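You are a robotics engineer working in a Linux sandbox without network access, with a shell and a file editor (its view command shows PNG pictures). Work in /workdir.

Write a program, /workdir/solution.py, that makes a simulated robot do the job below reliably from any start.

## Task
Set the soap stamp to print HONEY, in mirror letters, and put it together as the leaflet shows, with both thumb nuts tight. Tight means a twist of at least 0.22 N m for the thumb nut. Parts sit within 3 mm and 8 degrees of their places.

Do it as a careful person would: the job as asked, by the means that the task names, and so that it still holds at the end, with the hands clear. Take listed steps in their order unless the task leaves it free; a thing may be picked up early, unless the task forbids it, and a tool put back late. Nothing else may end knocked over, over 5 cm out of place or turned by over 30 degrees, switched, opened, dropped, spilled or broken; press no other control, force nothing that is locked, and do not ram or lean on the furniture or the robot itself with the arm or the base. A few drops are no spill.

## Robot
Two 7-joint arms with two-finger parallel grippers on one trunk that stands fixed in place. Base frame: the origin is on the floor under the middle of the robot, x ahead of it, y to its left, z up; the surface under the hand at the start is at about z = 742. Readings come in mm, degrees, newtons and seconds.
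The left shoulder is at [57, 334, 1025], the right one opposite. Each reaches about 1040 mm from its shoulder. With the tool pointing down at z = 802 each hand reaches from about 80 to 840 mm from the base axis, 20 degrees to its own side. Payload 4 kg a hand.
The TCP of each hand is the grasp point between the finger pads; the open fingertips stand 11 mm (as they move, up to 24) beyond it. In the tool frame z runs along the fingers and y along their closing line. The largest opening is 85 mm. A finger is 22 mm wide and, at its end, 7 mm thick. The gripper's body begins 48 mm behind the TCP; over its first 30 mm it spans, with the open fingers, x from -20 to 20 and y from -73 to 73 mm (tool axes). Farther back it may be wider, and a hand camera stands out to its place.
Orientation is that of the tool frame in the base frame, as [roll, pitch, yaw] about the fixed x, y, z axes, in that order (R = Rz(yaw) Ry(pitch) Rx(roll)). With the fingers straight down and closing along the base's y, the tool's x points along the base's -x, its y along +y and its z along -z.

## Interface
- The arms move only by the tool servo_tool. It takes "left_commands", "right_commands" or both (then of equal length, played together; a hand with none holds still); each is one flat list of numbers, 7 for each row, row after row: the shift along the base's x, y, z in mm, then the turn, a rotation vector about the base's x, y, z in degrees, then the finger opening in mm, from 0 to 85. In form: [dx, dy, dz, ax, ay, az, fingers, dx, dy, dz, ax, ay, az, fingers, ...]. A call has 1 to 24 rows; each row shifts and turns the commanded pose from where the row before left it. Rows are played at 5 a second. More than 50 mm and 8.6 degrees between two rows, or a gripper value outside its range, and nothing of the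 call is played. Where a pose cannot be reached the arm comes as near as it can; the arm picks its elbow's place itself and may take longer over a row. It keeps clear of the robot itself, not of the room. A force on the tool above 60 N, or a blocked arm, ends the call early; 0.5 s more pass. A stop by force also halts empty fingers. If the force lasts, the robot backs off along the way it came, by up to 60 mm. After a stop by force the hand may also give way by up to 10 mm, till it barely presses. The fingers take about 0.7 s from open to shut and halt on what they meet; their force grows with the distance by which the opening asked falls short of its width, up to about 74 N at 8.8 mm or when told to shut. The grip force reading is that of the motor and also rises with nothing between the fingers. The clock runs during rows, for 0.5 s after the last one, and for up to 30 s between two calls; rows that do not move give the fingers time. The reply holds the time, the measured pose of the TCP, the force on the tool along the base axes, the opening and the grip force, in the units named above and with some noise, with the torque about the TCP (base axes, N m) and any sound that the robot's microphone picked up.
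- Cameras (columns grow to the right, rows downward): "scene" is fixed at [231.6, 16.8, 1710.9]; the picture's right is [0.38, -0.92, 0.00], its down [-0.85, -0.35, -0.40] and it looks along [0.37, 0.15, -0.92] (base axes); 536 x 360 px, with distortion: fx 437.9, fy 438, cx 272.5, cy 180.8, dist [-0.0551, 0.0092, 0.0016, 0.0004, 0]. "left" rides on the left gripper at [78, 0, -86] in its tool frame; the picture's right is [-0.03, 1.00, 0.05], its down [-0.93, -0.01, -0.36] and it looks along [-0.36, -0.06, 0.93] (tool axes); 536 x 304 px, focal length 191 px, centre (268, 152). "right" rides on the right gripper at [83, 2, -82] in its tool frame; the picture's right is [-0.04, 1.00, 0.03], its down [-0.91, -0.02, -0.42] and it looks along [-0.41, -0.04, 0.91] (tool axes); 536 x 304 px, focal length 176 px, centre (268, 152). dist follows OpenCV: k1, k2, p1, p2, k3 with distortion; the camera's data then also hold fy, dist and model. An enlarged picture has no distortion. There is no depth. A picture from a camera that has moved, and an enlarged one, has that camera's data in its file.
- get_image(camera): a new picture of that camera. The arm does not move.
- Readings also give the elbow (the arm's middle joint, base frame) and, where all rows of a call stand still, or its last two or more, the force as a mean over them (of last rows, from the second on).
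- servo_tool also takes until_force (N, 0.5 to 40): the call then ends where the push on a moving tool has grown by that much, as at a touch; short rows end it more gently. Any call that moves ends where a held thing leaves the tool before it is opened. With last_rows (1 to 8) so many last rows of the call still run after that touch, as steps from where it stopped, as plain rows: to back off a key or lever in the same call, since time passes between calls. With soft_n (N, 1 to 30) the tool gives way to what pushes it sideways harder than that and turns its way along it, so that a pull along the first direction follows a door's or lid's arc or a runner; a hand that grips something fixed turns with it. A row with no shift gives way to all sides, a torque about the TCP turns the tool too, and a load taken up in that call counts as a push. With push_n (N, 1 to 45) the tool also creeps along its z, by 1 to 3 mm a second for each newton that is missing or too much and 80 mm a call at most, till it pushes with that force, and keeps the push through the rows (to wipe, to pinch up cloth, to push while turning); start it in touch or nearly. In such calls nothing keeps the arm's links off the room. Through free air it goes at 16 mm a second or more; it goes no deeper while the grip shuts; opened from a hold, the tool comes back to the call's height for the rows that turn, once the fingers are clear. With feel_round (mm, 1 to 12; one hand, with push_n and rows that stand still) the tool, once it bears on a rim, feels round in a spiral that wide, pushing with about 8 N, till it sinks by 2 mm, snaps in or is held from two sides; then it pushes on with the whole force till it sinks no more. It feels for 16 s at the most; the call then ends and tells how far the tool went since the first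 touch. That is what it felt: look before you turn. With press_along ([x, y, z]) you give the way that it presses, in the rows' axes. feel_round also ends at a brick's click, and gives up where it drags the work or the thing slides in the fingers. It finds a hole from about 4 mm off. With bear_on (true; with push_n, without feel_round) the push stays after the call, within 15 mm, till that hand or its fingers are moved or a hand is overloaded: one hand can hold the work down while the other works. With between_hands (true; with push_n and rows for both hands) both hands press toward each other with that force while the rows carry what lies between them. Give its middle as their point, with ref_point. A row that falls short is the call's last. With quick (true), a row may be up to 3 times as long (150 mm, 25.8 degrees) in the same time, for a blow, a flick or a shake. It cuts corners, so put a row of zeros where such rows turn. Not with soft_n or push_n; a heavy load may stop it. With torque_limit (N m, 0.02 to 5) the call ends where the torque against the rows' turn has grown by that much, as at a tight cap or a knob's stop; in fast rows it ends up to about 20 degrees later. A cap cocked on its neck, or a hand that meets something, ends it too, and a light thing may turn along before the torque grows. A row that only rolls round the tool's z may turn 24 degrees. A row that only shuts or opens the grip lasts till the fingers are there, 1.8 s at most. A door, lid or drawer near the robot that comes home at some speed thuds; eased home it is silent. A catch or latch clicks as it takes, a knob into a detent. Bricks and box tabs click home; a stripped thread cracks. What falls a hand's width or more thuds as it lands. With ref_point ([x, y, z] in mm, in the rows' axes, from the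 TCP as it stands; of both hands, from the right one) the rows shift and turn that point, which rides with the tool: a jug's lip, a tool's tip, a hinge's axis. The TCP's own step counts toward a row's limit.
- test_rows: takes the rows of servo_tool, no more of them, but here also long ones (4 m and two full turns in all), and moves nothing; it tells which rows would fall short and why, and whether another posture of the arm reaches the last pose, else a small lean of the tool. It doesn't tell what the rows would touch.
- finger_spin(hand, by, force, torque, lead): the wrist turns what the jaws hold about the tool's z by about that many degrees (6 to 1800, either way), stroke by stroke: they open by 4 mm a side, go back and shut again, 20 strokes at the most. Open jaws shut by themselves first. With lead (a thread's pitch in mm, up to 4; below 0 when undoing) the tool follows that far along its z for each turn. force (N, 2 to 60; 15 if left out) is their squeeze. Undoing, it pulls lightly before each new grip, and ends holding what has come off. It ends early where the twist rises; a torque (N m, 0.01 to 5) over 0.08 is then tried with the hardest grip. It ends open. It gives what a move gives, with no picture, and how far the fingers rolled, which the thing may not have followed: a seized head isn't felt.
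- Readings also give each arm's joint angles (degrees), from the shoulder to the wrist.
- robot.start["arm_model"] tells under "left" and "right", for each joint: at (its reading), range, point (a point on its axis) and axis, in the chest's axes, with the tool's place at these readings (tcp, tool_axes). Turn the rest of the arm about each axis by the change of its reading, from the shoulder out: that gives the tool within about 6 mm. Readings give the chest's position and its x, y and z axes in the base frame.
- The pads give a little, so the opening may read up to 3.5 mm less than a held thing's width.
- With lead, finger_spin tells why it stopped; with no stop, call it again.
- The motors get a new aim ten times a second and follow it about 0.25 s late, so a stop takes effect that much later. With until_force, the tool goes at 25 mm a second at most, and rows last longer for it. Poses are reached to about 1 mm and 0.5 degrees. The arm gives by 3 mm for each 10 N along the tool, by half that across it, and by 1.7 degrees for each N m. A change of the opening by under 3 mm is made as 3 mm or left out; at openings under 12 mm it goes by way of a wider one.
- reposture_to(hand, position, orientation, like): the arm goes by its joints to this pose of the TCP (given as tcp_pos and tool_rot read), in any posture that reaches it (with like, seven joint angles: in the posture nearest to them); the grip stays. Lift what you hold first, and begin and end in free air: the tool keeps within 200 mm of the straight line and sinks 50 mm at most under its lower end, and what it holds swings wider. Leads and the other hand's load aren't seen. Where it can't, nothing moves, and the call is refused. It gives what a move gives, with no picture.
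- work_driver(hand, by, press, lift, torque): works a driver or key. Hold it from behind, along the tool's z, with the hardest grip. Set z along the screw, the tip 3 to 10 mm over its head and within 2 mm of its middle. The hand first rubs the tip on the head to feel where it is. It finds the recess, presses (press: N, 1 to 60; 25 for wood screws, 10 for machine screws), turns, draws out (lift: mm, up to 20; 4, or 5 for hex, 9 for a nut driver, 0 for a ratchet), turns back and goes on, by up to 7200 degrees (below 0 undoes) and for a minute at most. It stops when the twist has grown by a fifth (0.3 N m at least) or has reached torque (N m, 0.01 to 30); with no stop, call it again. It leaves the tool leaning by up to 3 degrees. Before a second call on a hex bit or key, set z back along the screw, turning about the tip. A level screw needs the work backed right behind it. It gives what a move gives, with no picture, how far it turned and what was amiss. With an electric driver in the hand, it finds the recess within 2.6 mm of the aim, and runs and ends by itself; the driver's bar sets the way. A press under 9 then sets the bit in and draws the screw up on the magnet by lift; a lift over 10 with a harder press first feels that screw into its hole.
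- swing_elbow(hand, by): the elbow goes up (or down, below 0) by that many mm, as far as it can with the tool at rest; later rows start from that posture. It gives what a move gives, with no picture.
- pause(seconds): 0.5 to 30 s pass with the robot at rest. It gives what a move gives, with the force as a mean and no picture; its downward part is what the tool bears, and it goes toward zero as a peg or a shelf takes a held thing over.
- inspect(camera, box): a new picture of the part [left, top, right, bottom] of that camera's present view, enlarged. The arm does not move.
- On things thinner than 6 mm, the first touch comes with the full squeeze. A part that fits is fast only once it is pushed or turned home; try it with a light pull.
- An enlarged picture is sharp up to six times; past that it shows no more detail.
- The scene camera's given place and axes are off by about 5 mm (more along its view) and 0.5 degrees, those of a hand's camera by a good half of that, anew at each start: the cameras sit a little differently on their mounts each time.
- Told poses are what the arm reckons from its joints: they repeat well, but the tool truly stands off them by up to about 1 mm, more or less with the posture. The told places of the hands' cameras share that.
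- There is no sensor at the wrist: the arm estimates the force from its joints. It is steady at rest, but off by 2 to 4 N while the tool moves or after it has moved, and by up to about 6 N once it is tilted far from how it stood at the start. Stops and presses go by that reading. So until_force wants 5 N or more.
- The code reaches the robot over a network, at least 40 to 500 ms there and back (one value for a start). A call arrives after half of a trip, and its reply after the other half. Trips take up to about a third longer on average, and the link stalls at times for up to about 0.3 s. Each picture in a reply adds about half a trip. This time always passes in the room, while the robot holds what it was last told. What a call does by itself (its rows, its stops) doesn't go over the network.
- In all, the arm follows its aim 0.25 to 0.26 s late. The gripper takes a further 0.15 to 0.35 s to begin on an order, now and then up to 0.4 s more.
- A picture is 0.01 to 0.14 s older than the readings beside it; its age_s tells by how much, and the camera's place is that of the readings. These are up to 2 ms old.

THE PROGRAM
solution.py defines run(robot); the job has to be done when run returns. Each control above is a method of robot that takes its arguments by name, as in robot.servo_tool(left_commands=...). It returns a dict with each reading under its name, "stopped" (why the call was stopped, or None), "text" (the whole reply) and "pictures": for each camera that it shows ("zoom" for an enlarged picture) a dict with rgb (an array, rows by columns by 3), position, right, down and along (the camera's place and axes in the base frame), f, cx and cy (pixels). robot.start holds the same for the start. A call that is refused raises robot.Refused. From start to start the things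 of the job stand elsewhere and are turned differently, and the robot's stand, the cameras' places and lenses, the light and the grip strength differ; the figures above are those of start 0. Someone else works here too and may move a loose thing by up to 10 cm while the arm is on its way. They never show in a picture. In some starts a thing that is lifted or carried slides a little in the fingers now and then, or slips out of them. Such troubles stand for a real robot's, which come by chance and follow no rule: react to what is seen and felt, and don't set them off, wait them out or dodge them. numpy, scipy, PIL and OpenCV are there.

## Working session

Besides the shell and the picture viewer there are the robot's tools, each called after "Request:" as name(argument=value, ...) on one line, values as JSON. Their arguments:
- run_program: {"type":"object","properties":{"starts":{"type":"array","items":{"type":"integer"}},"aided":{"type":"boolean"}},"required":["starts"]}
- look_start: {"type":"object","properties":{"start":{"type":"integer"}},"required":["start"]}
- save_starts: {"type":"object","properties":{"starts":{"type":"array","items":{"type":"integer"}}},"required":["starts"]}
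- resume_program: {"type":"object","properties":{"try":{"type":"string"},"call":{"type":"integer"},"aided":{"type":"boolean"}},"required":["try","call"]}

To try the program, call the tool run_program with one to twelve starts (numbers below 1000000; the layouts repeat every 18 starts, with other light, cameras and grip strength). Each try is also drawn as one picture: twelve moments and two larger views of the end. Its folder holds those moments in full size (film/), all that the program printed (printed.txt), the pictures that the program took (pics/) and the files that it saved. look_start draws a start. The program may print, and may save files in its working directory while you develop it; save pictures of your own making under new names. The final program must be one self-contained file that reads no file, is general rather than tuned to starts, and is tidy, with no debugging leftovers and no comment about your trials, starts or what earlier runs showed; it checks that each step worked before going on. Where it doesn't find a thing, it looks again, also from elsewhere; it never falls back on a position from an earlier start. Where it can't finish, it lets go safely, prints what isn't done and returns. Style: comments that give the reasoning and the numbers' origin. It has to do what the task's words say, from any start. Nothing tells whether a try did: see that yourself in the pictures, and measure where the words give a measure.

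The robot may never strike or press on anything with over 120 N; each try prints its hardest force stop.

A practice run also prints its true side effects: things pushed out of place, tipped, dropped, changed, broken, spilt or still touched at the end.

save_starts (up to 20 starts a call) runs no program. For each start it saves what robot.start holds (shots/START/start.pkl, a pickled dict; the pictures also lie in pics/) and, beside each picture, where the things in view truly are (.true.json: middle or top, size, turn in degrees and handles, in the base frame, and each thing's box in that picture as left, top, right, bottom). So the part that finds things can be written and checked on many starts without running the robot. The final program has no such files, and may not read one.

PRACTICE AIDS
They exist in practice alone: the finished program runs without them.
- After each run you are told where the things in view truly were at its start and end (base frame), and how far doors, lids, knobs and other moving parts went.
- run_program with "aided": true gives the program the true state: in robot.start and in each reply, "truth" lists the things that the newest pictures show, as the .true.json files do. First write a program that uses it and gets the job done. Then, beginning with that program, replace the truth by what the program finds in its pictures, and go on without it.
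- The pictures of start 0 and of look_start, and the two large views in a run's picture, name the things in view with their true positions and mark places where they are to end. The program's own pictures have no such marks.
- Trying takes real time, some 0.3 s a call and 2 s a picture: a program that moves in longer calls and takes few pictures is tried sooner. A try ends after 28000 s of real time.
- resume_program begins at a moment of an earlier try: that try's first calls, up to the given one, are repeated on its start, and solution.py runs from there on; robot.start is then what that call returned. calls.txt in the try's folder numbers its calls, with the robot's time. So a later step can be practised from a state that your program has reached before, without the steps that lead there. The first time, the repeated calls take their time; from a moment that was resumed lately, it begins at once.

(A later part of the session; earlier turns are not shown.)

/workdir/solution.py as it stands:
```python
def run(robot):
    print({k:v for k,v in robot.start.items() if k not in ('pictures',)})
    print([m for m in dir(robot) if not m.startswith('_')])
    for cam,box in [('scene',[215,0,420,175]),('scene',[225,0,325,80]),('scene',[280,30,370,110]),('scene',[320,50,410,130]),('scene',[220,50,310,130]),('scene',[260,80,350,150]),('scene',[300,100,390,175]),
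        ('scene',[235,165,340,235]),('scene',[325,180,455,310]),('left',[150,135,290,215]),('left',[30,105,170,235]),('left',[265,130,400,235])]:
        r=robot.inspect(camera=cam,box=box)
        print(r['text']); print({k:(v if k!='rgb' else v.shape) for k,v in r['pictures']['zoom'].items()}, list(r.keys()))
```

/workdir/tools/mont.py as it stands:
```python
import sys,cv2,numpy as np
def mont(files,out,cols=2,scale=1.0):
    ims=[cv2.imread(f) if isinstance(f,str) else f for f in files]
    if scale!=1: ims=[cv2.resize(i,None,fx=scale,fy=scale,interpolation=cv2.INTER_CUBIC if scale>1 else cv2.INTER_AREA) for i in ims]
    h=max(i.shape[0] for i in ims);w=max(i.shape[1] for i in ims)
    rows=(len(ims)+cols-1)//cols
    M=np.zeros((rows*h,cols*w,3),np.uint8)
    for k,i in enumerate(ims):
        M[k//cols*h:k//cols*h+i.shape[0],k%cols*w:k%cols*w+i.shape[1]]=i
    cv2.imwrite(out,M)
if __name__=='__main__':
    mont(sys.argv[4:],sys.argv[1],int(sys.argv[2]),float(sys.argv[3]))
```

View /workdir/pics/a.png

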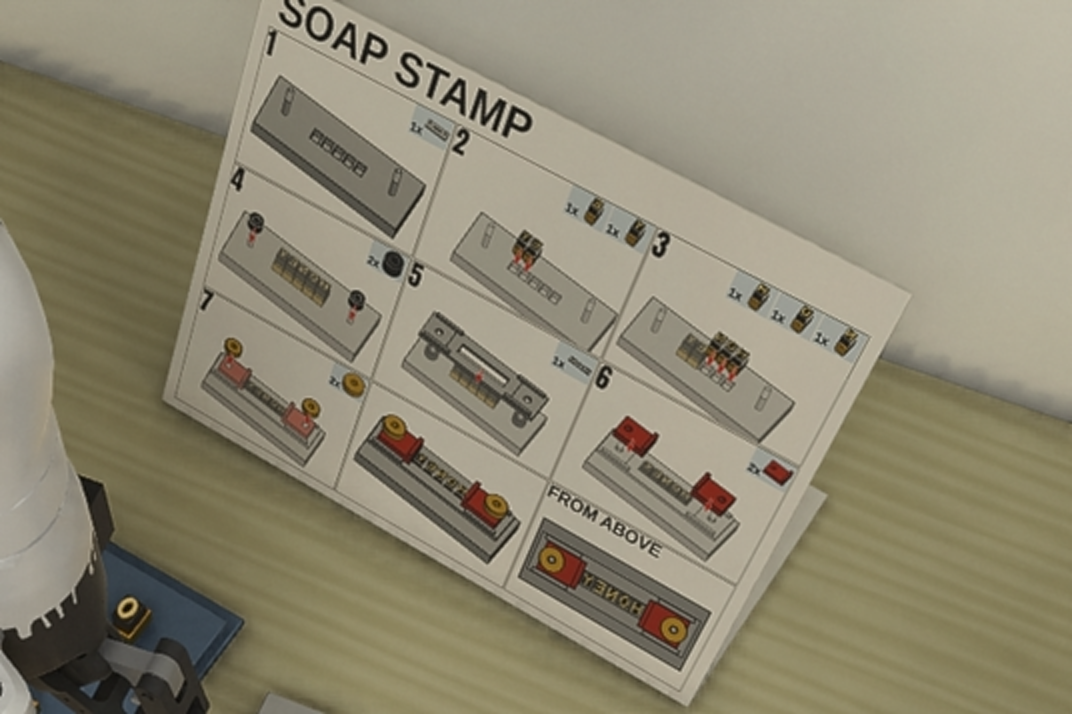

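View /workdir/pics/b.png

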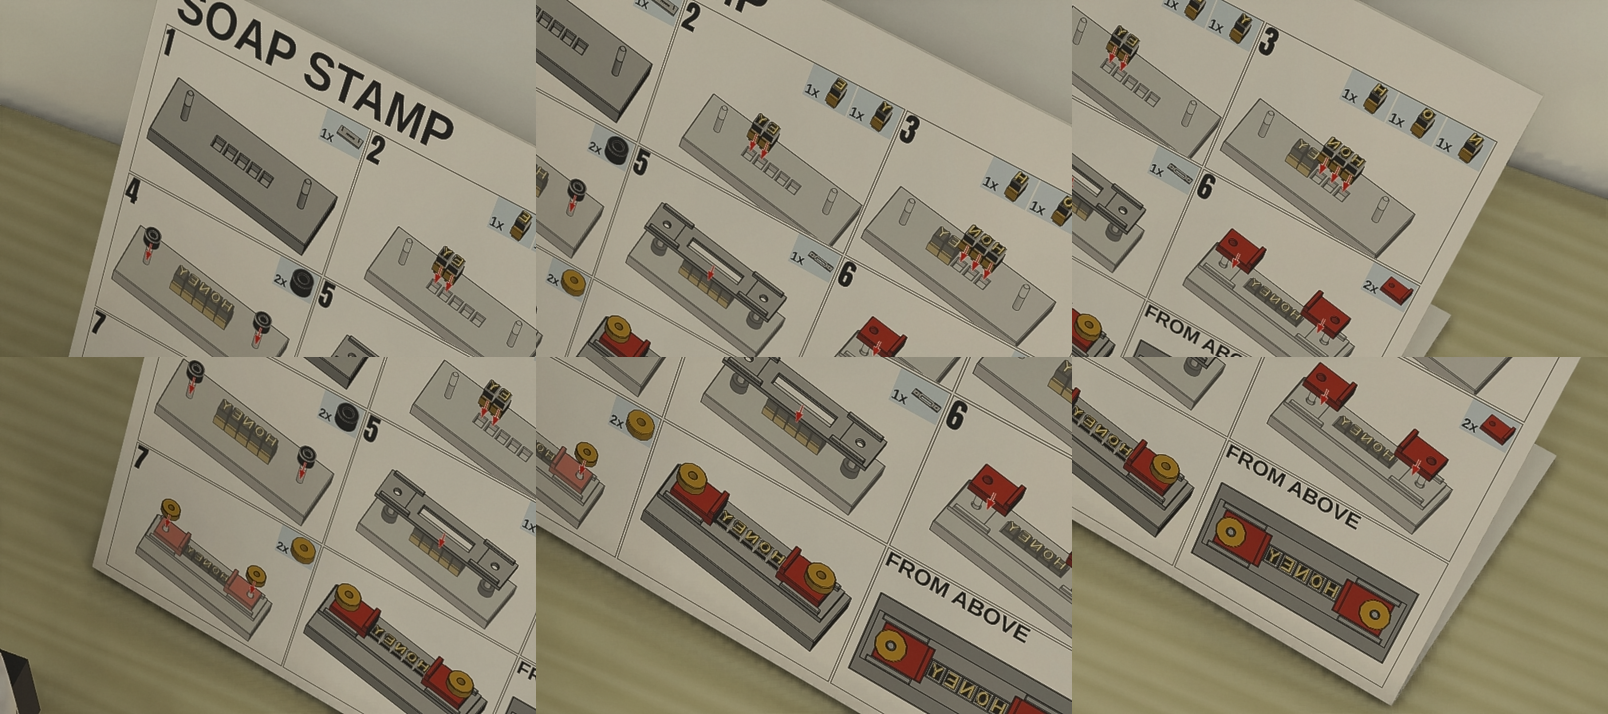

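View /workdir/pics/c.png

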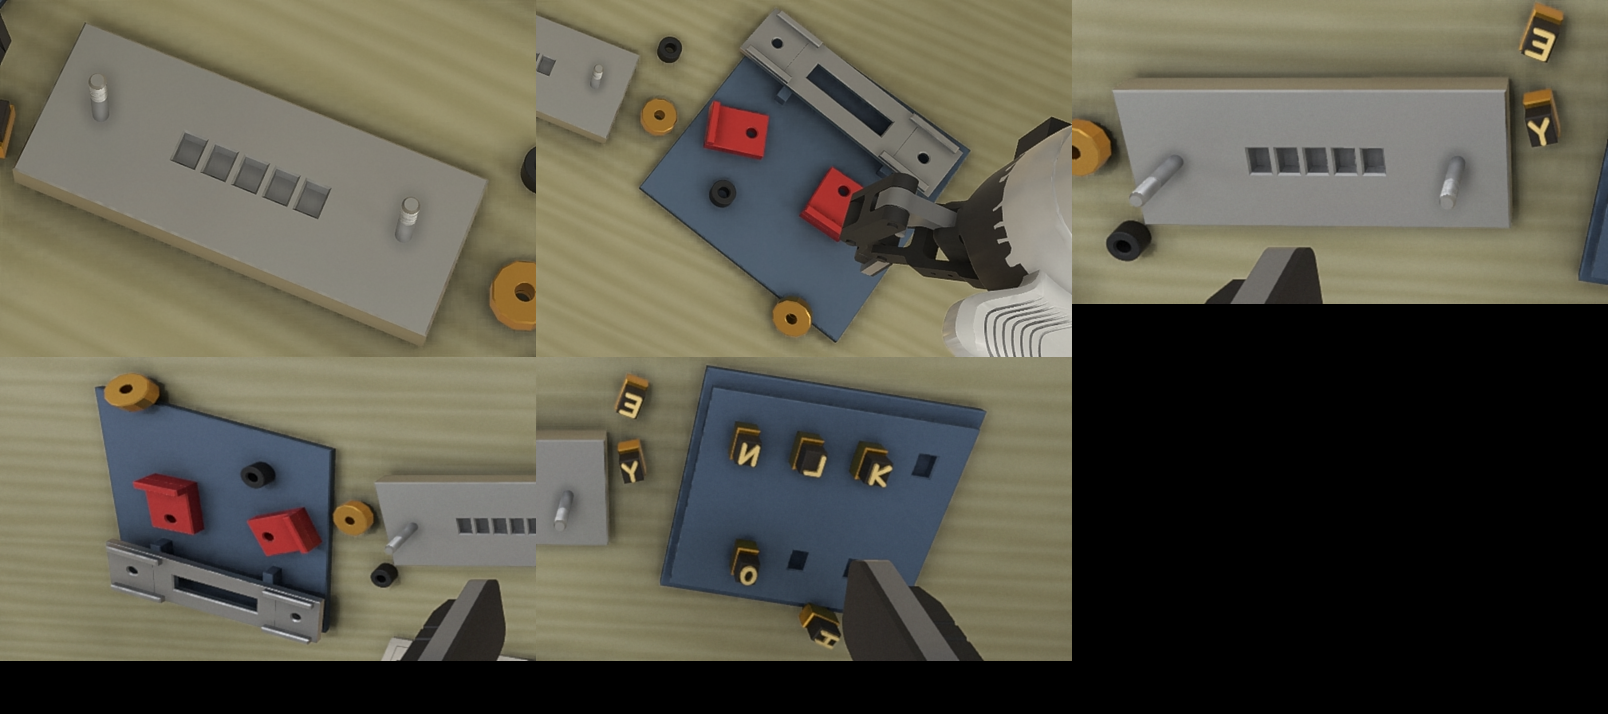

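```bash
cd /workdir && python3 tools/mont.py pics/a.png 3 1 $(for i in 0 1 2 3 4 5 6 7 8; do echo shots/$i/pics/000_scene.png; done); python3 tools/mont.py pics/b.png 3 1 $(for i in 9 10 11 12 13 14 15 16 17; do echo shots/$i/pics/000_scene.png; done)
cat > tools/tr.py <<'E'
import json,sys,pickle
def truth(s):
    T={}
    for c in ('scene','left','right'):
        for t in json.load(open(f'/workdir/shots/{s}/pics/000_{c}.true.json'))['things']:
            T[(t['name'],tuple(t['centre']))]=t
    return sorted(T.values(),key=lambda t:t['name'])
if __name__=='__main__':
  for s in sys.argv[1:]:
    st=pickle.load(open(f'/workdir/shots/{s}/start.pkl','rb'))
    print('==',s,st['left_tcp_pos'],st['right_tcp_pos'])
    print('; '.join(f"{t['name'].replace('brass letter ','').replace(' block','').split()[-1]} {[int(v) for v in t['centre']]} y{int(t['yaw'])}"+(f" TILT{t['tilt']}" if t['tilt'] else '') for t in truth(s)))
E
python3 tools/tr.py $(seq 0 17)
python3 - <<'E'
import sys;sys.path.insert(0,'tools')
from tr import truth
S={}
for s in range(18):
    for t in truth(s): S.setdefault(t['name'],set()).add(tuple(t['size']))
for k,v in S.items(): print(k,v)
E
```

```text
== 0 [474.5, 265.1, 1004.0] [426.5, -172.0, 1083.8]
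spacer [528, -71, 756] y174; spacer [635, 11, 748] y-17; e [508, 254, 759] y68; h [680, 387, 768] y153; k [552, 406, 768] y-100; l [545, 366, 768] y80; n [538, 326, 768] y80; o [626, 330, 768] y80; y [553, 254, 759] y101; guide [584, -65, 760] y-80; guide [556, -158, 760] y-14; base [576, 135, 772] y-91; nut [572, 0, 750] y124; nut [457, -153, 754] y87 TILT43; board [593, 378, 750] y-100; clamp [643, -143, 767] y70
== 1 [348.6, 526.4, 1023.5] [450.8, -304.3, 1054.1]
spacer [662, -156, 764] y7; spacer [541, -243, 764] y130; e [809, 273, 760] y-101 TILT90; h [547, 175, 760] y178 TILT90; k [628, 292, 776] y-101; n [640, 150, 767] y172; o [768, 177, 760] y-76 TILT90; y [784, 238, 767] y20; board [642, -243, 759] y-100; guide [623, -186, 768] y-58; guide [619, -265, 768] y-110; base [670, 16, 781] y23; nut [581, -126, 765] y-15; nut [610, -319, 765] y19; clamp [698, -242, 775] y69
== 2 [519.3, 160.6, 983.1] [574.5, -381.7, 981.7]
spacer [524, -179, 746] y-57; spacer [520, -225, 746] y32; e [586, 323, 756] y-103; h [660, 156, 748] y178; k [579, 286, 756] y-100; l [573, 249, 756] y80; n [703, 146, 748] y-134; o [739, 260, 748] y-67; y [711, 217, 748] y-111; guide [583, -153, 749] y107; guide [584, -277, 749] y-133; base [552, 1, 760] y17; nut [508, -126, 747] y100; nut [713, -207, 742] y-137 TILT38; board [618, 260, 739] y-100; clamp [668, -221, 756] y102
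== 3 [453.4, 76.8, 1086.9] [499.7, -378.4, 1031.3]
spacer [575, -228, 753] y77; spacer [591, -293, 753] y7; e [614, 276, 763] y92; h [768, 142, 755] y2; k [615, 239, 763] y-88; l [616, 202, 763] y92; n [648, 111, 749] y-155 TILT90; o [545, 268, 746] y25 TILT90; y [752, 228, 755] y64; board [659, -254, 749] y-94; guide [654, -183, 756] y-81; guide [650, -283, 756] y-94; base [664, -10, 767] y-1; nut [605, -175, 754] y-130; nut [557, -335, 754] y128; clamp [733, -247, 763] y96
== 4 [399.1, 659.4, 1006.6] [419.4, -187.3, 1072.5]
spacer [504, -121, 761] y94; spacer [618, -15, 753] y-44; e [684, 242, 763] y-62; h [763, 365, 763] y-7; k [626, 418, 771] y-153; l [592, 400, 771] y27; n [618, 238, 763] y-113; o [731, 230, 763] y61; y [744, 315, 763] y-56; board [600, -149, 757] y-97; guide [585, -98, 764] y-135; guide [569, -186, 764] y140; base [575, 112, 775] y146; nut [520, -65, 762] y-119; nut [552, -238, 762] y-82; clamp [652, -172, 772] y76
== 5 [428.7, 165.1, 1076.8] [538.3, -247.6, 998.2]
spacer [622, -156, 755] y-62; spacer [786, -28, 748] y-113; e [573, 355, 766] y103; h [752, 211, 758] y-94; k [581, 318, 766] y-77; l [590, 281, 766] y103; n [630, 209, 758] y95; o [722, 360, 758] y137; y [748, 305, 758] y-16; board [696, -191, 751] y-92; guide [695, -164, 759] y-73; guide [689, -241, 759] y38; base [650, 107, 770] y-151; nut [653, -43, 749] y-93; nut [616, -228, 757] y95; clamp [757, -185, 765] y96
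== 6 [494.1, 226.8, 1005.0] [470.7, -271.5, 1069.6]
spacer [640, -96, 758] y74; spacer [545, -188, 758] y3; e [571, 193, 760] y60; h [762, 269, 760] y15; k [598, 297, 768] y-77; l [607, 259, 768] y103; n [769, 188, 760] y175; o [732, 184, 760] y-149; y [683, 296, 768] y-77; guide [636, -158, 761] y-10; guide [627, -217, 761] y127; base [624, 67, 773] y129; nut [591, -89, 759] y-146; nut [541, -128, 759] y139; board [645, 288, 751] y-77; clamp [707, -213, 770] y87
== 7 [425.2, 175.7, 1061.7] [470.3, -272.1, 1057.5]
spacer [541, -157, 758] y4; spacer [568, -204, 758] y51; e [737, 322, 751] y123 TILT90; h [638, 292, 770] y78; k [556, 330, 770] y-102; l [547, 290, 770] y78; n [565, 199, 762] y-179; o [695, 208, 751] y175 TILT90; y [646, 333, 770] y-102; board [633, -179, 753] y-77; guide [614, -128, 761] y32; guide [621, -248, 761] y-108; base [584, 107, 775] y12; nut [545, -98, 759] y-18; nut [456, -260, 752] y-55; clamp [693, -165, 768] y92
== 8 [296.8, 586.1, 1059.8] [520.7, -155.4, 995.3]
spacer [554, -114, 754] y51; spacer [712, 9, 746] y-106; e [575, 370, 764] y2; h [690, 396, 764] y89; n [752, 331, 746] y-6 TILT90; o [760, 400, 756] y-160; y [769, 350, 756] y-126; board [651, -142, 750] y-74; guide [620, -79, 758] y40; guide [636, -166, 758] y89; base [618, 147, 768] y-31; nut [598, 4, 747] y53; nut [573, -266, 756] y66; clamp [699, -121, 766] y97
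== 9 [498.0, 217.5, 1023.0] [495.5, -223.0, 1014.7]
spacer [500, -124, 757] y-147; spacer [586, -44, 757] y57; e [730, 371, 750] y11 TILT90; h [465, 402, 750] y-144 TILT90; k [563, 346, 769] y-79; l [571, 305, 769] y101; n [527, 232, 761] y60; o [610, 221, 761] y126; y [524, 258, 755] y98 TILT106; board [602, -129, 752] y-77; guide [576, -88, 761] y-169; guide [581, -172, 761] y-18; base [579, 57, 774] y-174; nut [501, -73, 758] y123; nut [522, -236, 758] y-97; clamp [675, -97, 767] y88
== 10 [516.2, 170.9, 1033.8] [487.1, -241.4, 1058.9]
spacer [525, -192, 756] y-66; spacer [542, -259, 756] y178; e [766, 174, 760] y108; h [752, 234, 760] y-50; k [608, 302, 768] y-93; l [606, 262, 768] y87; n [766, 334, 749] y-1 TILT90; o [758, 273, 760] y-35; y [526, 317, 753] y72 TILT90; guide [593, -190, 760] y-179; guide [621, -256, 760] y-96; base [670, 94, 772] y2; nut [536, -129, 758] y-4; nut [568, -297, 758] y-127; board [652, 279, 750] y-93; clamp [684, -171, 767] y89
== 11 [482.0, 251.6, 1049.7] [440.7, -129.0, 1096.4]
spacer [521, -207, 758] y-141; spacer [588, -46, 758] y82; e [542, 272, 768] y82; h [676, 219, 761] y-145; k [553, 345, 768] y-98; l [548, 309, 768] y82; n [559, 382, 768] y82; o [717, 233, 761] y95; y [544, 219, 761] y108; guide [524, -116, 762] y-156; guide [571, -199, 762] y159; base [590, 105, 772] y49; nut [520, -67, 760] y57; nut [528, -256, 753] y133 TILT10; board [592, 321, 752] y-98; clamp [644, -159, 770] y86
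== 12 [469.1, 274.2, 1050.2] [528.8, -124.4, 1021.1]
spacer [599, -73, 754] y87; spacer [780, 23, 747] y112; e [684, 265, 758] y-98; h [761, 386, 747] y15 TILT90; k [577, 371, 767] y-72; l [590, 331, 767] y108; n [505, 373, 747] y19 TILT90; o [740, 272, 758] y121; y [584, 188, 751] y4 TILT90; board [681, -127, 749] y-91; guide [674, -72, 758] y178; guide [610, -146, 758] y-169; base [669, 132, 771] y-97; nut [621, 2, 748] y81; nut [621, -218, 756] y-8; clamp [753, -123, 764] y100
== 13 [535.9, 85.3, 1004.4] [483.2, -399.5, 1048.0]
spacer [553, -283, 755] y-134; spacer [584, -349, 755] y-38; e [665, 24, 751] y-13 TILT90; h [809, 41, 758] y100; k [660, 174, 766] y-111; l [646, 136, 766] y69; n [631, 98, 766] y-106; o [808, 89, 758] y-6; y [823, 151, 758] y149; guide [647, -283, 758] y-74; guide [631, -396, 758] y-67; base [633, -138, 771] y-177; nut [574, -230, 756] y109; nut [582, -420, 756] y-94; board [696, 139, 748] y-111; clamp [719, -331, 765] y103
== 14 [505.2, 199.9, 1031.4] [464.1, -283.2, 1083.8]
spacer [534, -129, 760] y-134; spacer [513, -236, 760] y-139; e [710, 337, 762] y-159; h [660, 158, 752] y-135 TILT90; k [559, 320, 770] y-99; l [553, 281, 770] y81; n [547, 242, 770] y81; o [721, 282, 762] y74; y [580, 189, 762] y161; guide [592, -133, 763] y-125; guide [568, -259, 763] y-129; base [602, 92, 774] y172; nut [569, -189, 761] y-172; nut [497, -276, 761] y3; board [600, 294, 753] y-99; clamp [664, -189, 772] y85
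== 15 [495.9, 224.8, 1027.3] [498.6, -215.8, 1002.1]
spacer [713, -56, 754] y131; spacer [714, -132, 754] y-8; e [675, 217, 764] y104; h [712, 317, 764] y148; k [559, 383, 772] y-101; l [552, 345, 772] y79; n [567, 233, 764] y38; o [720, 358, 754] y-24 TILT90; y [637, 349, 772] y79; board [584, -132, 757] y-80; guide [561, -90, 765] y-115; guide [580, -157, 765] y-44; base [541, 79, 777] y149; nut [506, -83, 763] y-118; nut [495, -204, 763] y-23; clamp [658, -112, 773] y-78
== 16 [419.6, 187.3, 1082.4] [469.5, -273.8, 1067.8]
spacer [564, -120, 756] y5; spacer [537, -180, 756] y36; e [705, 274, 759] y27; h [723, 330, 759] y-175; k [553, 298, 766] y-94; l [551, 260, 766] y86; n [539, 185, 759] y-129; o [600, 161, 759] y-160; y [729, 206, 759] y20; board [649, -178, 752] y-105; guide [655, -124, 760] y93; guide [627, -237, 760] y-85; base [585, 59, 771] y-157; nut [643, -68, 758] y-65; nut [750, -191, 758] y20; clamp [713, -178, 768] y-106
== 17 [463.8, 283.7, 1066.8] [448.6, -100.9, 1062.6]
spacer [788, 4, 738] y-158; spacer [625, -35, 746] y-169; e [581, 481, 758] y97; h [511, 353, 739] y5 TILT90; k [586, 439, 758] y-83; l [591, 398, 758] y97; n [646, 309, 750] y25; o [714, 324, 750] y-65; y [758, 438, 750] y-45; board [660, -41, 741] y-86; guide [642, 32, 750] y176; guide [626, -85, 750] y151; base [719, 186, 763] y-41; nut [597, 44, 748] y102; nut [577, -14, 748] y6; clamp [714, -19, 756] y92
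black spacer {(19.0, 19.0, 13.0), (19.0, 19.0, 12.0), (20.0, 20.0, 13.0), (21.0, 21.0, 14.0)}
brass letter e block {(14.0, 21.0, 34.0), (14.0, 22.0, 34.0), (15.0, 23.0, 37.0), (13.0, 20.0, 32.0), (15.0, 23.0, 36.0), (14.0, 22.0, 36.0), (14.0, 22.0, 35.0), (13.0, 21.0, 33.0)}
brass letter h block {(14.0, 21.0, 34.0), (14.0, 22.0, 34.0), (15.0, 23.0, 37.0), (13.0, 20.0, 32.0), (15.0, 23.0, 36.0), (14.0, 22.0, 36.0), (14.0, 22.0, 35.0), (13.0, 21.0, 33.0)}
brass letter k block {(14.0, 21.0, 34.0), (14.0, 22.0, 34.0), (15.0, 23.0, 37.0), (13.0, 20.0, 32.0), (15.0, 23.0, 36.0), (14.0, 22.0, 36.0), (14.0, 22.0, 35.0), (13.0, 21.0, 33.0)}
brass letter l block {(14.0, 21.0, 34.0), (14.0, 22.0, 34.0), (15.0, 23.0, 37.0), (13.0, 20.0, 32.0), (15.0, 23.0, 36.0), (14.0, 22.0, 36.0), (14.0, 22.0, 35.0), (13.0, 21.0, 33.0)}
brass letter n block {(14.0, 21.0, 34.0), (14.0, 22.0, 34.0), (15.0, 23.0, 37.0), (13.0, 20.0, 32.0), (15.0, 23.0, 36.0), (14.0, 22.0, 36.0), (14.0, 22.0, 35.0), (13.0, 21.0, 33.0)}
brass letter o block {(14.0, 21.0, 34.0), (14.0, 22.0, 34.0), (15.0, 23.0, 37.0), (13.0, 20.0, 32.0), (15.0, 23.0, 36.0), (14.0, 22.0, 36.0), (14.0, 22.0, 35.0), (13.0, 21.0, 33.0)}
brass letter y block {(14.0, 21.0, 34.0), (14.0, 22.0, 34.0), (15.0, 23.0, 37.0), (13.0, 20.0, 32.0), (15.0, 23.0, 36.0), (14.0, 22.0, 36.0), (14.0, 22.0, 35.0), (13.0, 21.0, 33.0)}
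red bar guide {(48.0, 36.0, 20.0), (44.0, 33.0, 19.0), (50.0, 37.0, 21.0), (50.0, 38.0, 21.0), (51.0, 38.0, 21.0), (49.0, 37.0, 20.0), (45.0, 34.0, 19.0), (47.0, 35.0, 20.0), (46.0, 34.0, 19.0), (47.0, 35.0, 19.0)}
stamp base {(208.0, 83.0, 63.0), (194.0, 78.0, 58.0), (195.0, 78.0, 59.0), (191.0, 76.0, 58.0), (185.0, 74.0, 56.0), (190.0, 76.0, 57.0), (203.0, 81.0, 61.0), (214.0, 85.0, 64.0), (209.0, 84.0, 63.0), (204.0, 82.0, 62.0), (200.0, 80.0, 60.0), (191.0, 76.0, 57.0), (197.0, 79.0, 59.0), (188.0, 75.0, 57.0), (210.0, 84.0, 63.0), (187.0, 75.0, 56.0)}
thumb nut {(31.0, 31.0, 17.0), (31.0, 31.0, 16.0), (28.0, 28.0, 15.0), (29.0, 29.0, 16.0), (32.0, 32.0, 17.0), (30.0, 30.0, 16.0), (29.0, 29.0, 15.0)}
type board {(180.0, 170.0, 16.0), (169.0, 160.0, 15.0), (168.0, 159.0, 15.0), (184.0, 174.0, 16.0), (175.0, 166.0, 16.0), (183.0, 173.0, 16.0), (177.0, 167.0, 16.0)}
window clamp {(182.0, 48.0, 11.0), (181.0, 48.0, 10.0), (194.0, 51.0, 11.0), (199.0, 52.0, 12.0), (185.0, 49.0, 11.0), (190.0, 50.0, 11.0), (203.0, 53.0, 12.0), (177.0, 47.0, 10.0), (198.0, 52.0, 11.0), (179.0, 47.0, 10.0), (176.0, 46.0, 10.0), (187.0, 49.0, 11.0), (193.0, 51.0, 11.0)}
fittings board {(215.0, 225.0, 19.0), (213.0, 223.0, 19.0), (200.0, 210.0, 19.0), (227.0, 238.0, 20.0), (219.0, 230.0, 21.0), (211.0, 221.0, 20.0), (201.0, 211.0, 19.0), (195.0, 205.0, 19.0), (215.0, 226.0, 20.0), (212.0, 222.0, 21.0)}
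```

View /workdir/pics/a.png

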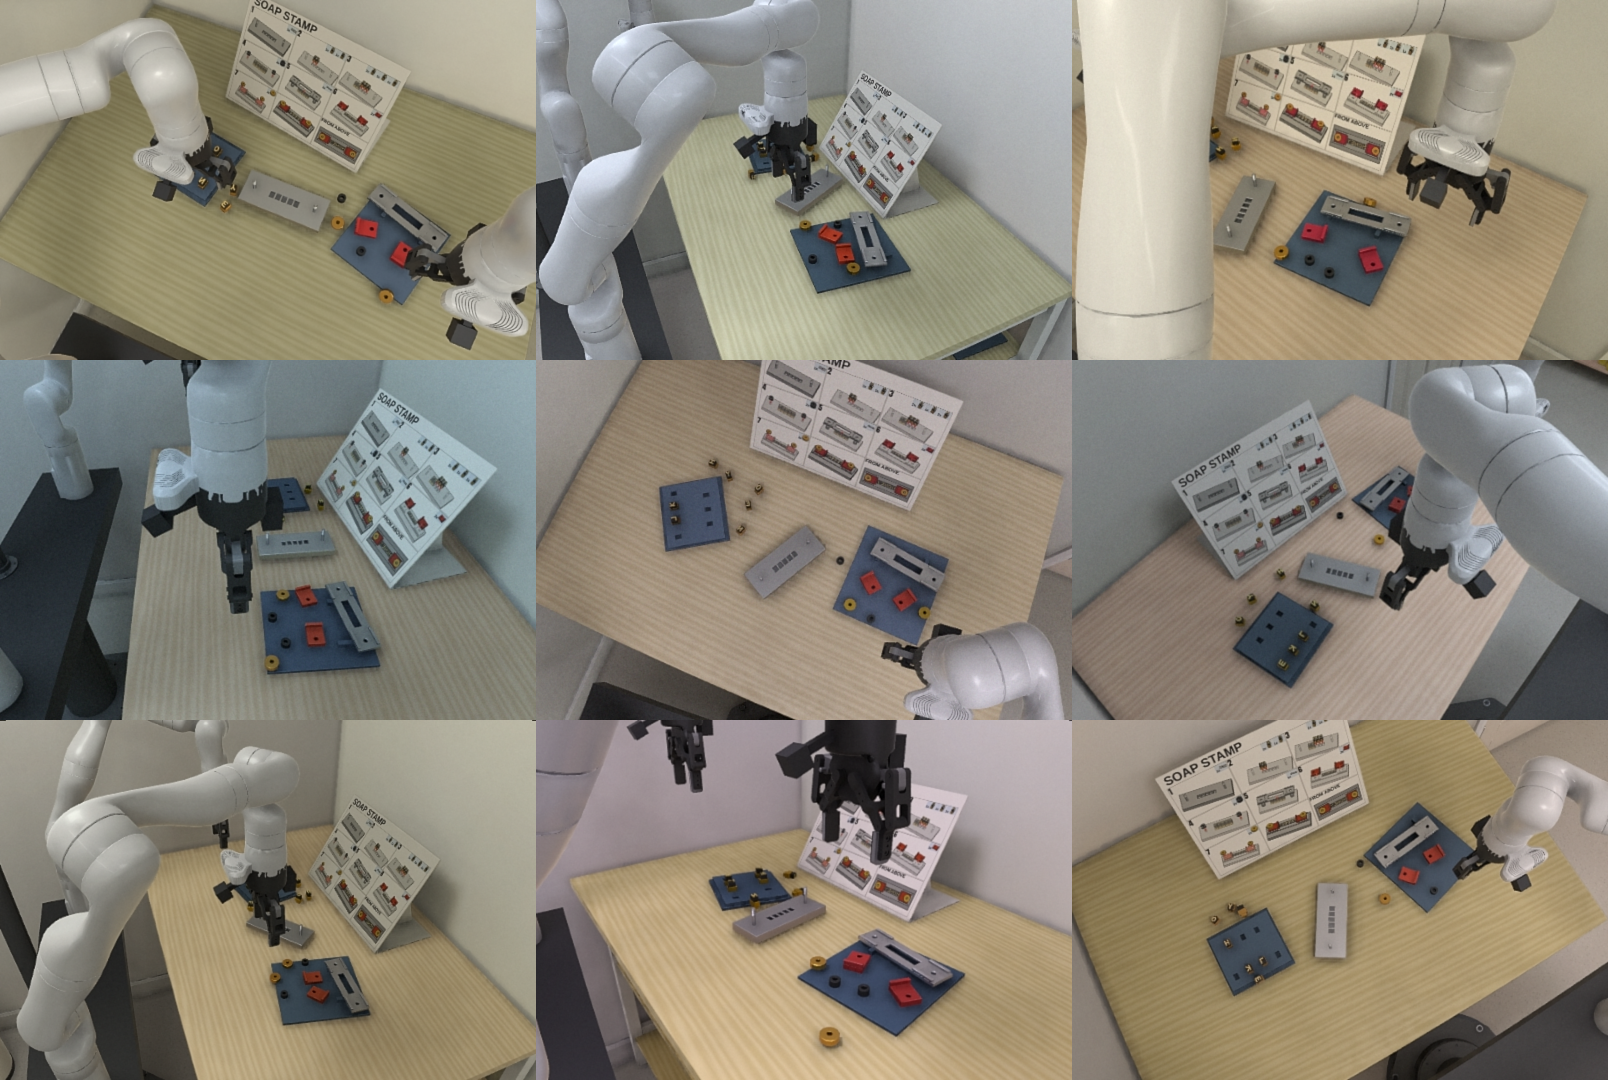

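View /workdir/pics/b.png

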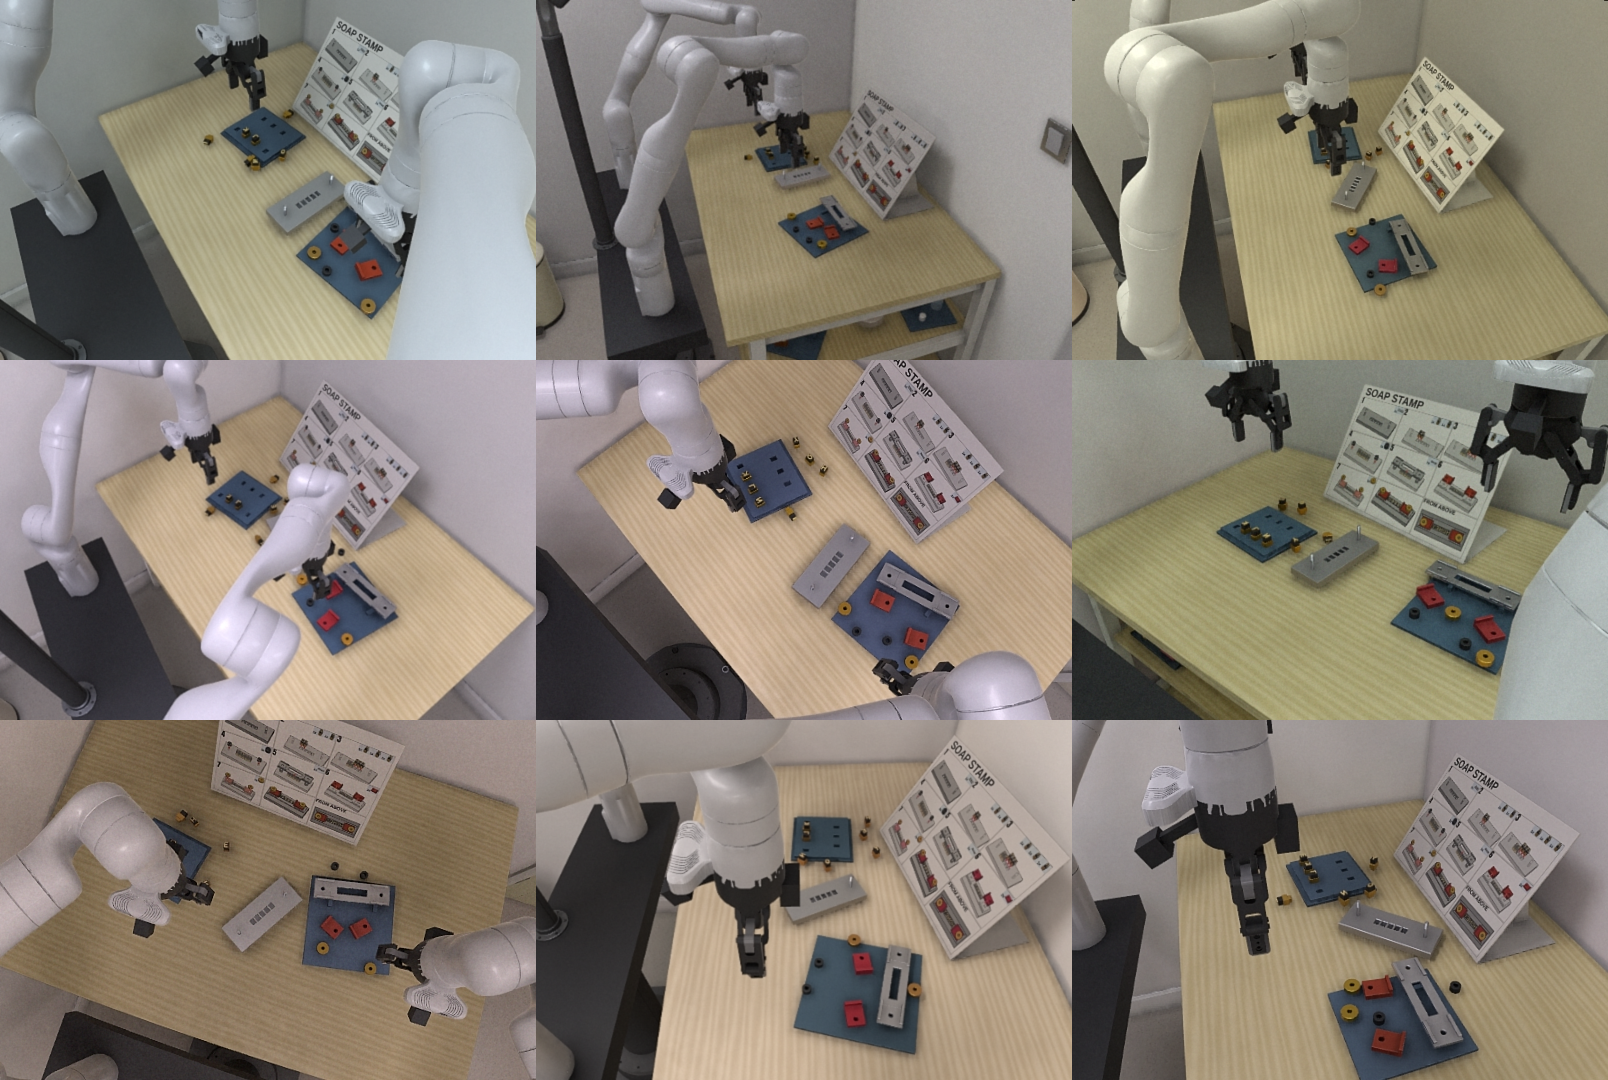

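```bash
cd /workdir && mkdir -p dev && cat > dev/xlib.py <<'E'
import numpy as np, pickle, time
from scipy.spatial.transform import Rotation as Rot
def rot(v): return Rot.from_rotvec(np.radians(v)).as_matrix()
def rvec(R): return np.degrees(Rot.from_matrix(R).as_rotvec())
DOWN=np.diag([-1.,1,-1])
def down(yaw=0,tilt=0): return rot([0,0,yaw])@rot([0,tilt,0])@DOWN
LOG=[]
class Arm:
    def __init__(s,robot,name):
        s.robot=robot;s.name=name;s.take(robot.start);s.grip=85
        c=robot.start['pictures'].get(name) or robot.get_image(camera=name)['pictures'][name]
        s.f=c['f'];s.cp=s.R.T@(np.array(c['position'])-s.p);s.cR=s.R.T@np.array([c['right'],c['down'],c['along']]).T
    def take(s,r):
        n=s.name;s.last=r
        s.p=np.array(r[n+'_tcp_pos']);s.R=Rot.from_euler('xyz',r[n+'_tool_rot'],degrees=True).as_matrix()
        s.w=r[n+'_gripper_width'];s.F=np.array(r[n+'_wrist_force']);s.q=r[n+'_joint angles']
    def rows(s,rows,**k):
        r=s.robot.servo_tool(**{s.name+'_commands':[float(v) for v in np.ravel(rows)]},**k);s.take(r);return r
    def move(s,p=None,R=None,grip=None,step=40,**k):
        p=s.p if p is None else np.array(p,float);R=s.R if R is None else R
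        if grip is not None:s.grip=grip
        d=p-s.p;a=rvec(R@s.R.T)
        n=int(max(1,np.ceil(np.linalg.norm(d)/step),np.ceil(np.linalg.norm(a)/8)))
        rows=[[*(d/n),*(a/n),s.grip]]*n
        for i in range(0,n,24): r=s.rows(rows[i:i+24],**k)
        return r
    def cam_to(s,pt,dist,R,dirn=None):
        d=np.array([0,0,1.]) if dirn is None else np.array(dirn)/np.linalg.norm(dirn)
        return s.move(np.array(pt)-R@(s.cp+d*dist),R)
    def zoom(s,pt,z,tag=''):
        v=s.cR.T@(s.R.T@(np.array(pt)-s.p)-s.cp);u=v[:2]/v[2]*s.f+[268,152]
        w,h=268/z,152/z
        u=np.clip(u,[w,h],[536-w,304-h])
        r=s.robot.inspect(camera=s.name,box=[int(round(x)) for x in (u[0]-w,u[1]-h,u[0]+w,u[1]+h)])
        c=r['pictures']['zoom'];LOG.append(dict(c,tag=tag,p=s.p,R=s.R,hand=s.name,q=s.q,w=s.w));return c
    def pic(s,tag=''):
        r=s.robot.get_image(camera=s.name)
        c=r['pictures'][s.name];LOG.append(dict(c,tag=tag,p=s.p,R=s.R,hand=s.name,q=s.q,w=s.w));return c
def save(): pickle.dump(LOG,open('log.pkl','wb'))
E
cat dev/xlib.py - > solution.py <<'E'
def run(robot):
    L=Arm(robot,'left');Rr=Arm(robot,'right')
    T={}
    for t in robot.start['truth']: T.setdefault(t['name'],[]).append(t)
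    e=np.array(T['brass letter e block'][0]['centre'])
    b=np.array(T['stamp base'][0]['centre'])
    t0=time.time()
    r=L.cam_to(e,170,down());print(r['text'],list(r.keys()),list(r['pictures']),time.time()-t0)
    L.pic();L.zoom(e,6);print(time.time()-t0)
    L.cam_to(e,170,down(-22,-55));L.pic();L.zoom(e,6)
    L.cam_to(e,200,down(0,0))
    L.cam_to(e,170,down(68,-55));L.pic();L.zoom(e,6)
    L.cam_to(e,200,down(0,0))
    L.cam_to(b,170,down(0,0));L.pic();L.zoom(b,2.2);L.zoom(b,6)
    L.cam_to(b,180,down(0,-55));L.zoom(b,2.2);L.zoom(b-[0,0,10],6);L.zoom(b+[0,70,10],5)
    L.cam_to(b+[0,150,100],180,down(0,0))
    L.zoom(L.p,2);L.move(grip=20);L.zoom(L.p,3);L.move(grip=0);L.zoom(L.p,3)
    for n,k,z in (('window clamp',0,2.2),('red bar guide',1,4),('black spacer',0,6),('thumb nut',0,6),('thumb nut',1,6)):
        c=np.array(T[n][k]['centre'])
        Rr.cam_to(c,180,down(-20 if n[0]=='w' else 0,0));Rr.zoom(c,z)
        Rr.cam_to(c,180,down(-20 if n[0]=='w' else 0,-50));Rr.zoom(c,z)
        if n[0] in 'wr':
            Rr.cam_to(c,200,down(70,-50));Rr.zoom(c,z)
        Rr.cam_to(c,200,down(0,0))
    print(time.time()-t0)
    save()
E
```

```text
(no output)
```

Request:
run_program(starts=[0], aided=true)

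```text
start 0: the program ran to its end; ended at 77 s after 54 calls; force stops 0; side effects: none; picture: runs/003_start0/film.png
truly, at the start (base frame, mm): stamp base middle [576.0, 135.0, 772.0], turned -91.0 degrees; brass letter h block middle [680.0, 387.0, 768.0], turned 153.0 degrees; brass letter o block middle [626.0, 330.0, 768.0], turned 80.0 degrees; brass letter n block middle [538.0, 326.0, 768.0], turned 80.0 degrees; brass letter e block middle [508.0, 254.0, 759.0], turned 68.0 degrees; brass letter y block middle [553.0, 254.0, 759.0], turned 101.0 degrees; window clamp middle [643.0, -143.0, 767.0], turned 70.0 degrees; black spacer middle [528.0, -71.0, 756.0], turned 174.0 degrees; red bar guide middle [584.0, -65.0, 760.0], turned -80.0 degrees; black spacer middle [635.0, 11.0, 748.0], turned -17.0 degrees; red bar guide middle [556.0, -158.0, 760.0], turned -14.0 degrees; thumb nut middle [572.0, 0.0, 750.0], turned 124.0 degrees; thumb nut middle [457.0, -153.0, 754.0], turned 87.0 degrees; brass letter l block middle [545.0, 366.0, 768.0], turned 80.0 degrees; brass letter k block middle [552.0, 406.0, 768.0], turned -100.0 degrees; type board middle [593.0, 378.0, 750.0], turned -100.0 degrees
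truly, at the end (base frame, mm): stamp base middle [576.0, 135.0, 772.0], turned -91.0 degrees; brass letter h block middle [680.0, 387.0, 768.0], turned 153.0 degrees; brass letter o block middle [626.0, 330.0, 768.0], turned 80.0 degrees; brass letter n block middle [538.0, 326.0, 768.0], turned 80.0 degrees; brass letter e block middle [508.0, 254.0, 759.0], turned 68.0 degrees; brass letter y block middle [553.0, 254.0, 759.0], turned 101.0 degrees; window clamp middle [643.0, -143.0, 767.0], turned 70.0 degrees; black spacer middle [528.0, -71.0, 756.0], turned 174.0 degrees; red bar guide middle [584.0, -65.0, 760.0], turned -80.0 degrees; black spacer middle [635.0, 11.0, 748.0], turned -17.0 degrees; red bar guide middle [556.0, -158.0, 760.0], turned -14.0 degrees; thumb nut middle [572.0, 0.0, 750.0], turned 124.0 degrees; thumb nut middle [457.0, -153.0, 754.0], turned 87.0 degrees; fittings board middle [578.0, -130.0, 752.0], turned -107.0 degrees; brass letter l block middle [545.0, 366.0, 768.0], turned 80.0 degrees; type board middle [593.0, 378.0, 750.0], turned -100.0 degrees
t: 1.6
left_tcp_pos: [585.9, 253.9, 843.3]
left_tool_rot: [180.0, -0.1, 180.0]
left_wrist_force: [-0.7, -1.1, 0.6]
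left_torque: [0.09, -0.32, -0.03]
left_gripper_width: 85.2
left_grasp_force: 0.9
left_joint angles: [-20.4, 54.9, -56.1, 83.5, 47.4, 67.2, 136.9]
left_elbow: [377.1, 455.8, 1271.2]
right_tcp_pos: [426.4, -172.1, 1083.9]
right_tool_rot: [179.9, 0.1, 180.0]
right_wrist_force: [-0.4, -0.2, -0.2]
right_torque: [-0.09, 0.06, 0.1]
right_gripper_width: 85.2
right_grasp_force: 0.0
right_joint angles: [-15.9, 19.4, -54.9, 84.6, 15.8, 84.1, 140.9]
right_elbow: [187.1, -375.1, 1424.2]
left joints allow a turn about the tool's z of: [50.0, -360.0]
chest position: [-0.1, -0.1, 1024.9]
chest axes: [[1.0, 0.0, 0.0001], [0.0, 1.0, 0.0], [-0.0001, 0.0, 1.0]] ['stopped', 'text', 't', 'left_tcp_pos', 'left_tool_rot', 'left_wrist_force', 'left_torque', 'left_gripper_width', 'left_grasp_force', 'left_joint angles', 'left_elbow', 'right_tcp_pos', 'right_tool_rot', 'right_wrist_force', 'right_torque', 'right_gripper_width', 'right_grasp_force', 'right_joint angles', 'right_elbow', "left joints allow a turn about the tool's z of", 'chest position', 'chest axes', 'truth', 'pictures'] [] 0.6929531097412109
1.3209741115570068
43.166279554367065
```

```bash
cd /workdir && P=runs/003_start0/pics; ls $P | grep png | tr '\n' ' '; Z=($(ls $P/*zoom.png)); python3 tools/mont.py pics/a.png 3 1 ${Z[@]:0:11} $P/*[1-9]_left.png;  python3 tools/mont.py pics/b.png 3 1 ${Z[@]:11:12}; head -20 runs/003_start0/calls.txt
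```

```text
000_left.png 000_right.png 000_scene.png 002_left.png 003_zoom.png 006_left.png 007_zoom.png 011_left.png 012_zoom.png 015_left.png 017_zoom.png 018_zoom.png 020_zoom.png 021_zoom.png 022_zoom.png 025_zoom.png 027_zoom.png 029_zoom.png 032_zoom.png 034_zoom.png 037_zoom.png 040_zoom.png 043_zoom.png 045_zoom.png 049_zoom.png 051_zoom.png 055_zoom.png 057_zoom.png 061_zoom.png 064_zoom.png 1 1.6 s servo_tool
2 1.8 s get_image
3 2.1 s inspect
4 5.3 s servo_tool
5 5.5 s get_image
6 5.8 s inspect
7 8.8 s servo_tool
8 11.9 s servo_tool
9 12.1 s get_image
10 12.3 s inspect
11 15.3 s servo_tool
12 16.8 s servo_tool
13 16.9 s get_image
14 17.2 s inspect
15 17.4 s inspect
16 20.4 s servo_tool
17 20.6 s inspect
18 20.9 s inspect
19 21.1 s inspect
20 24.6 s servo_tool
```

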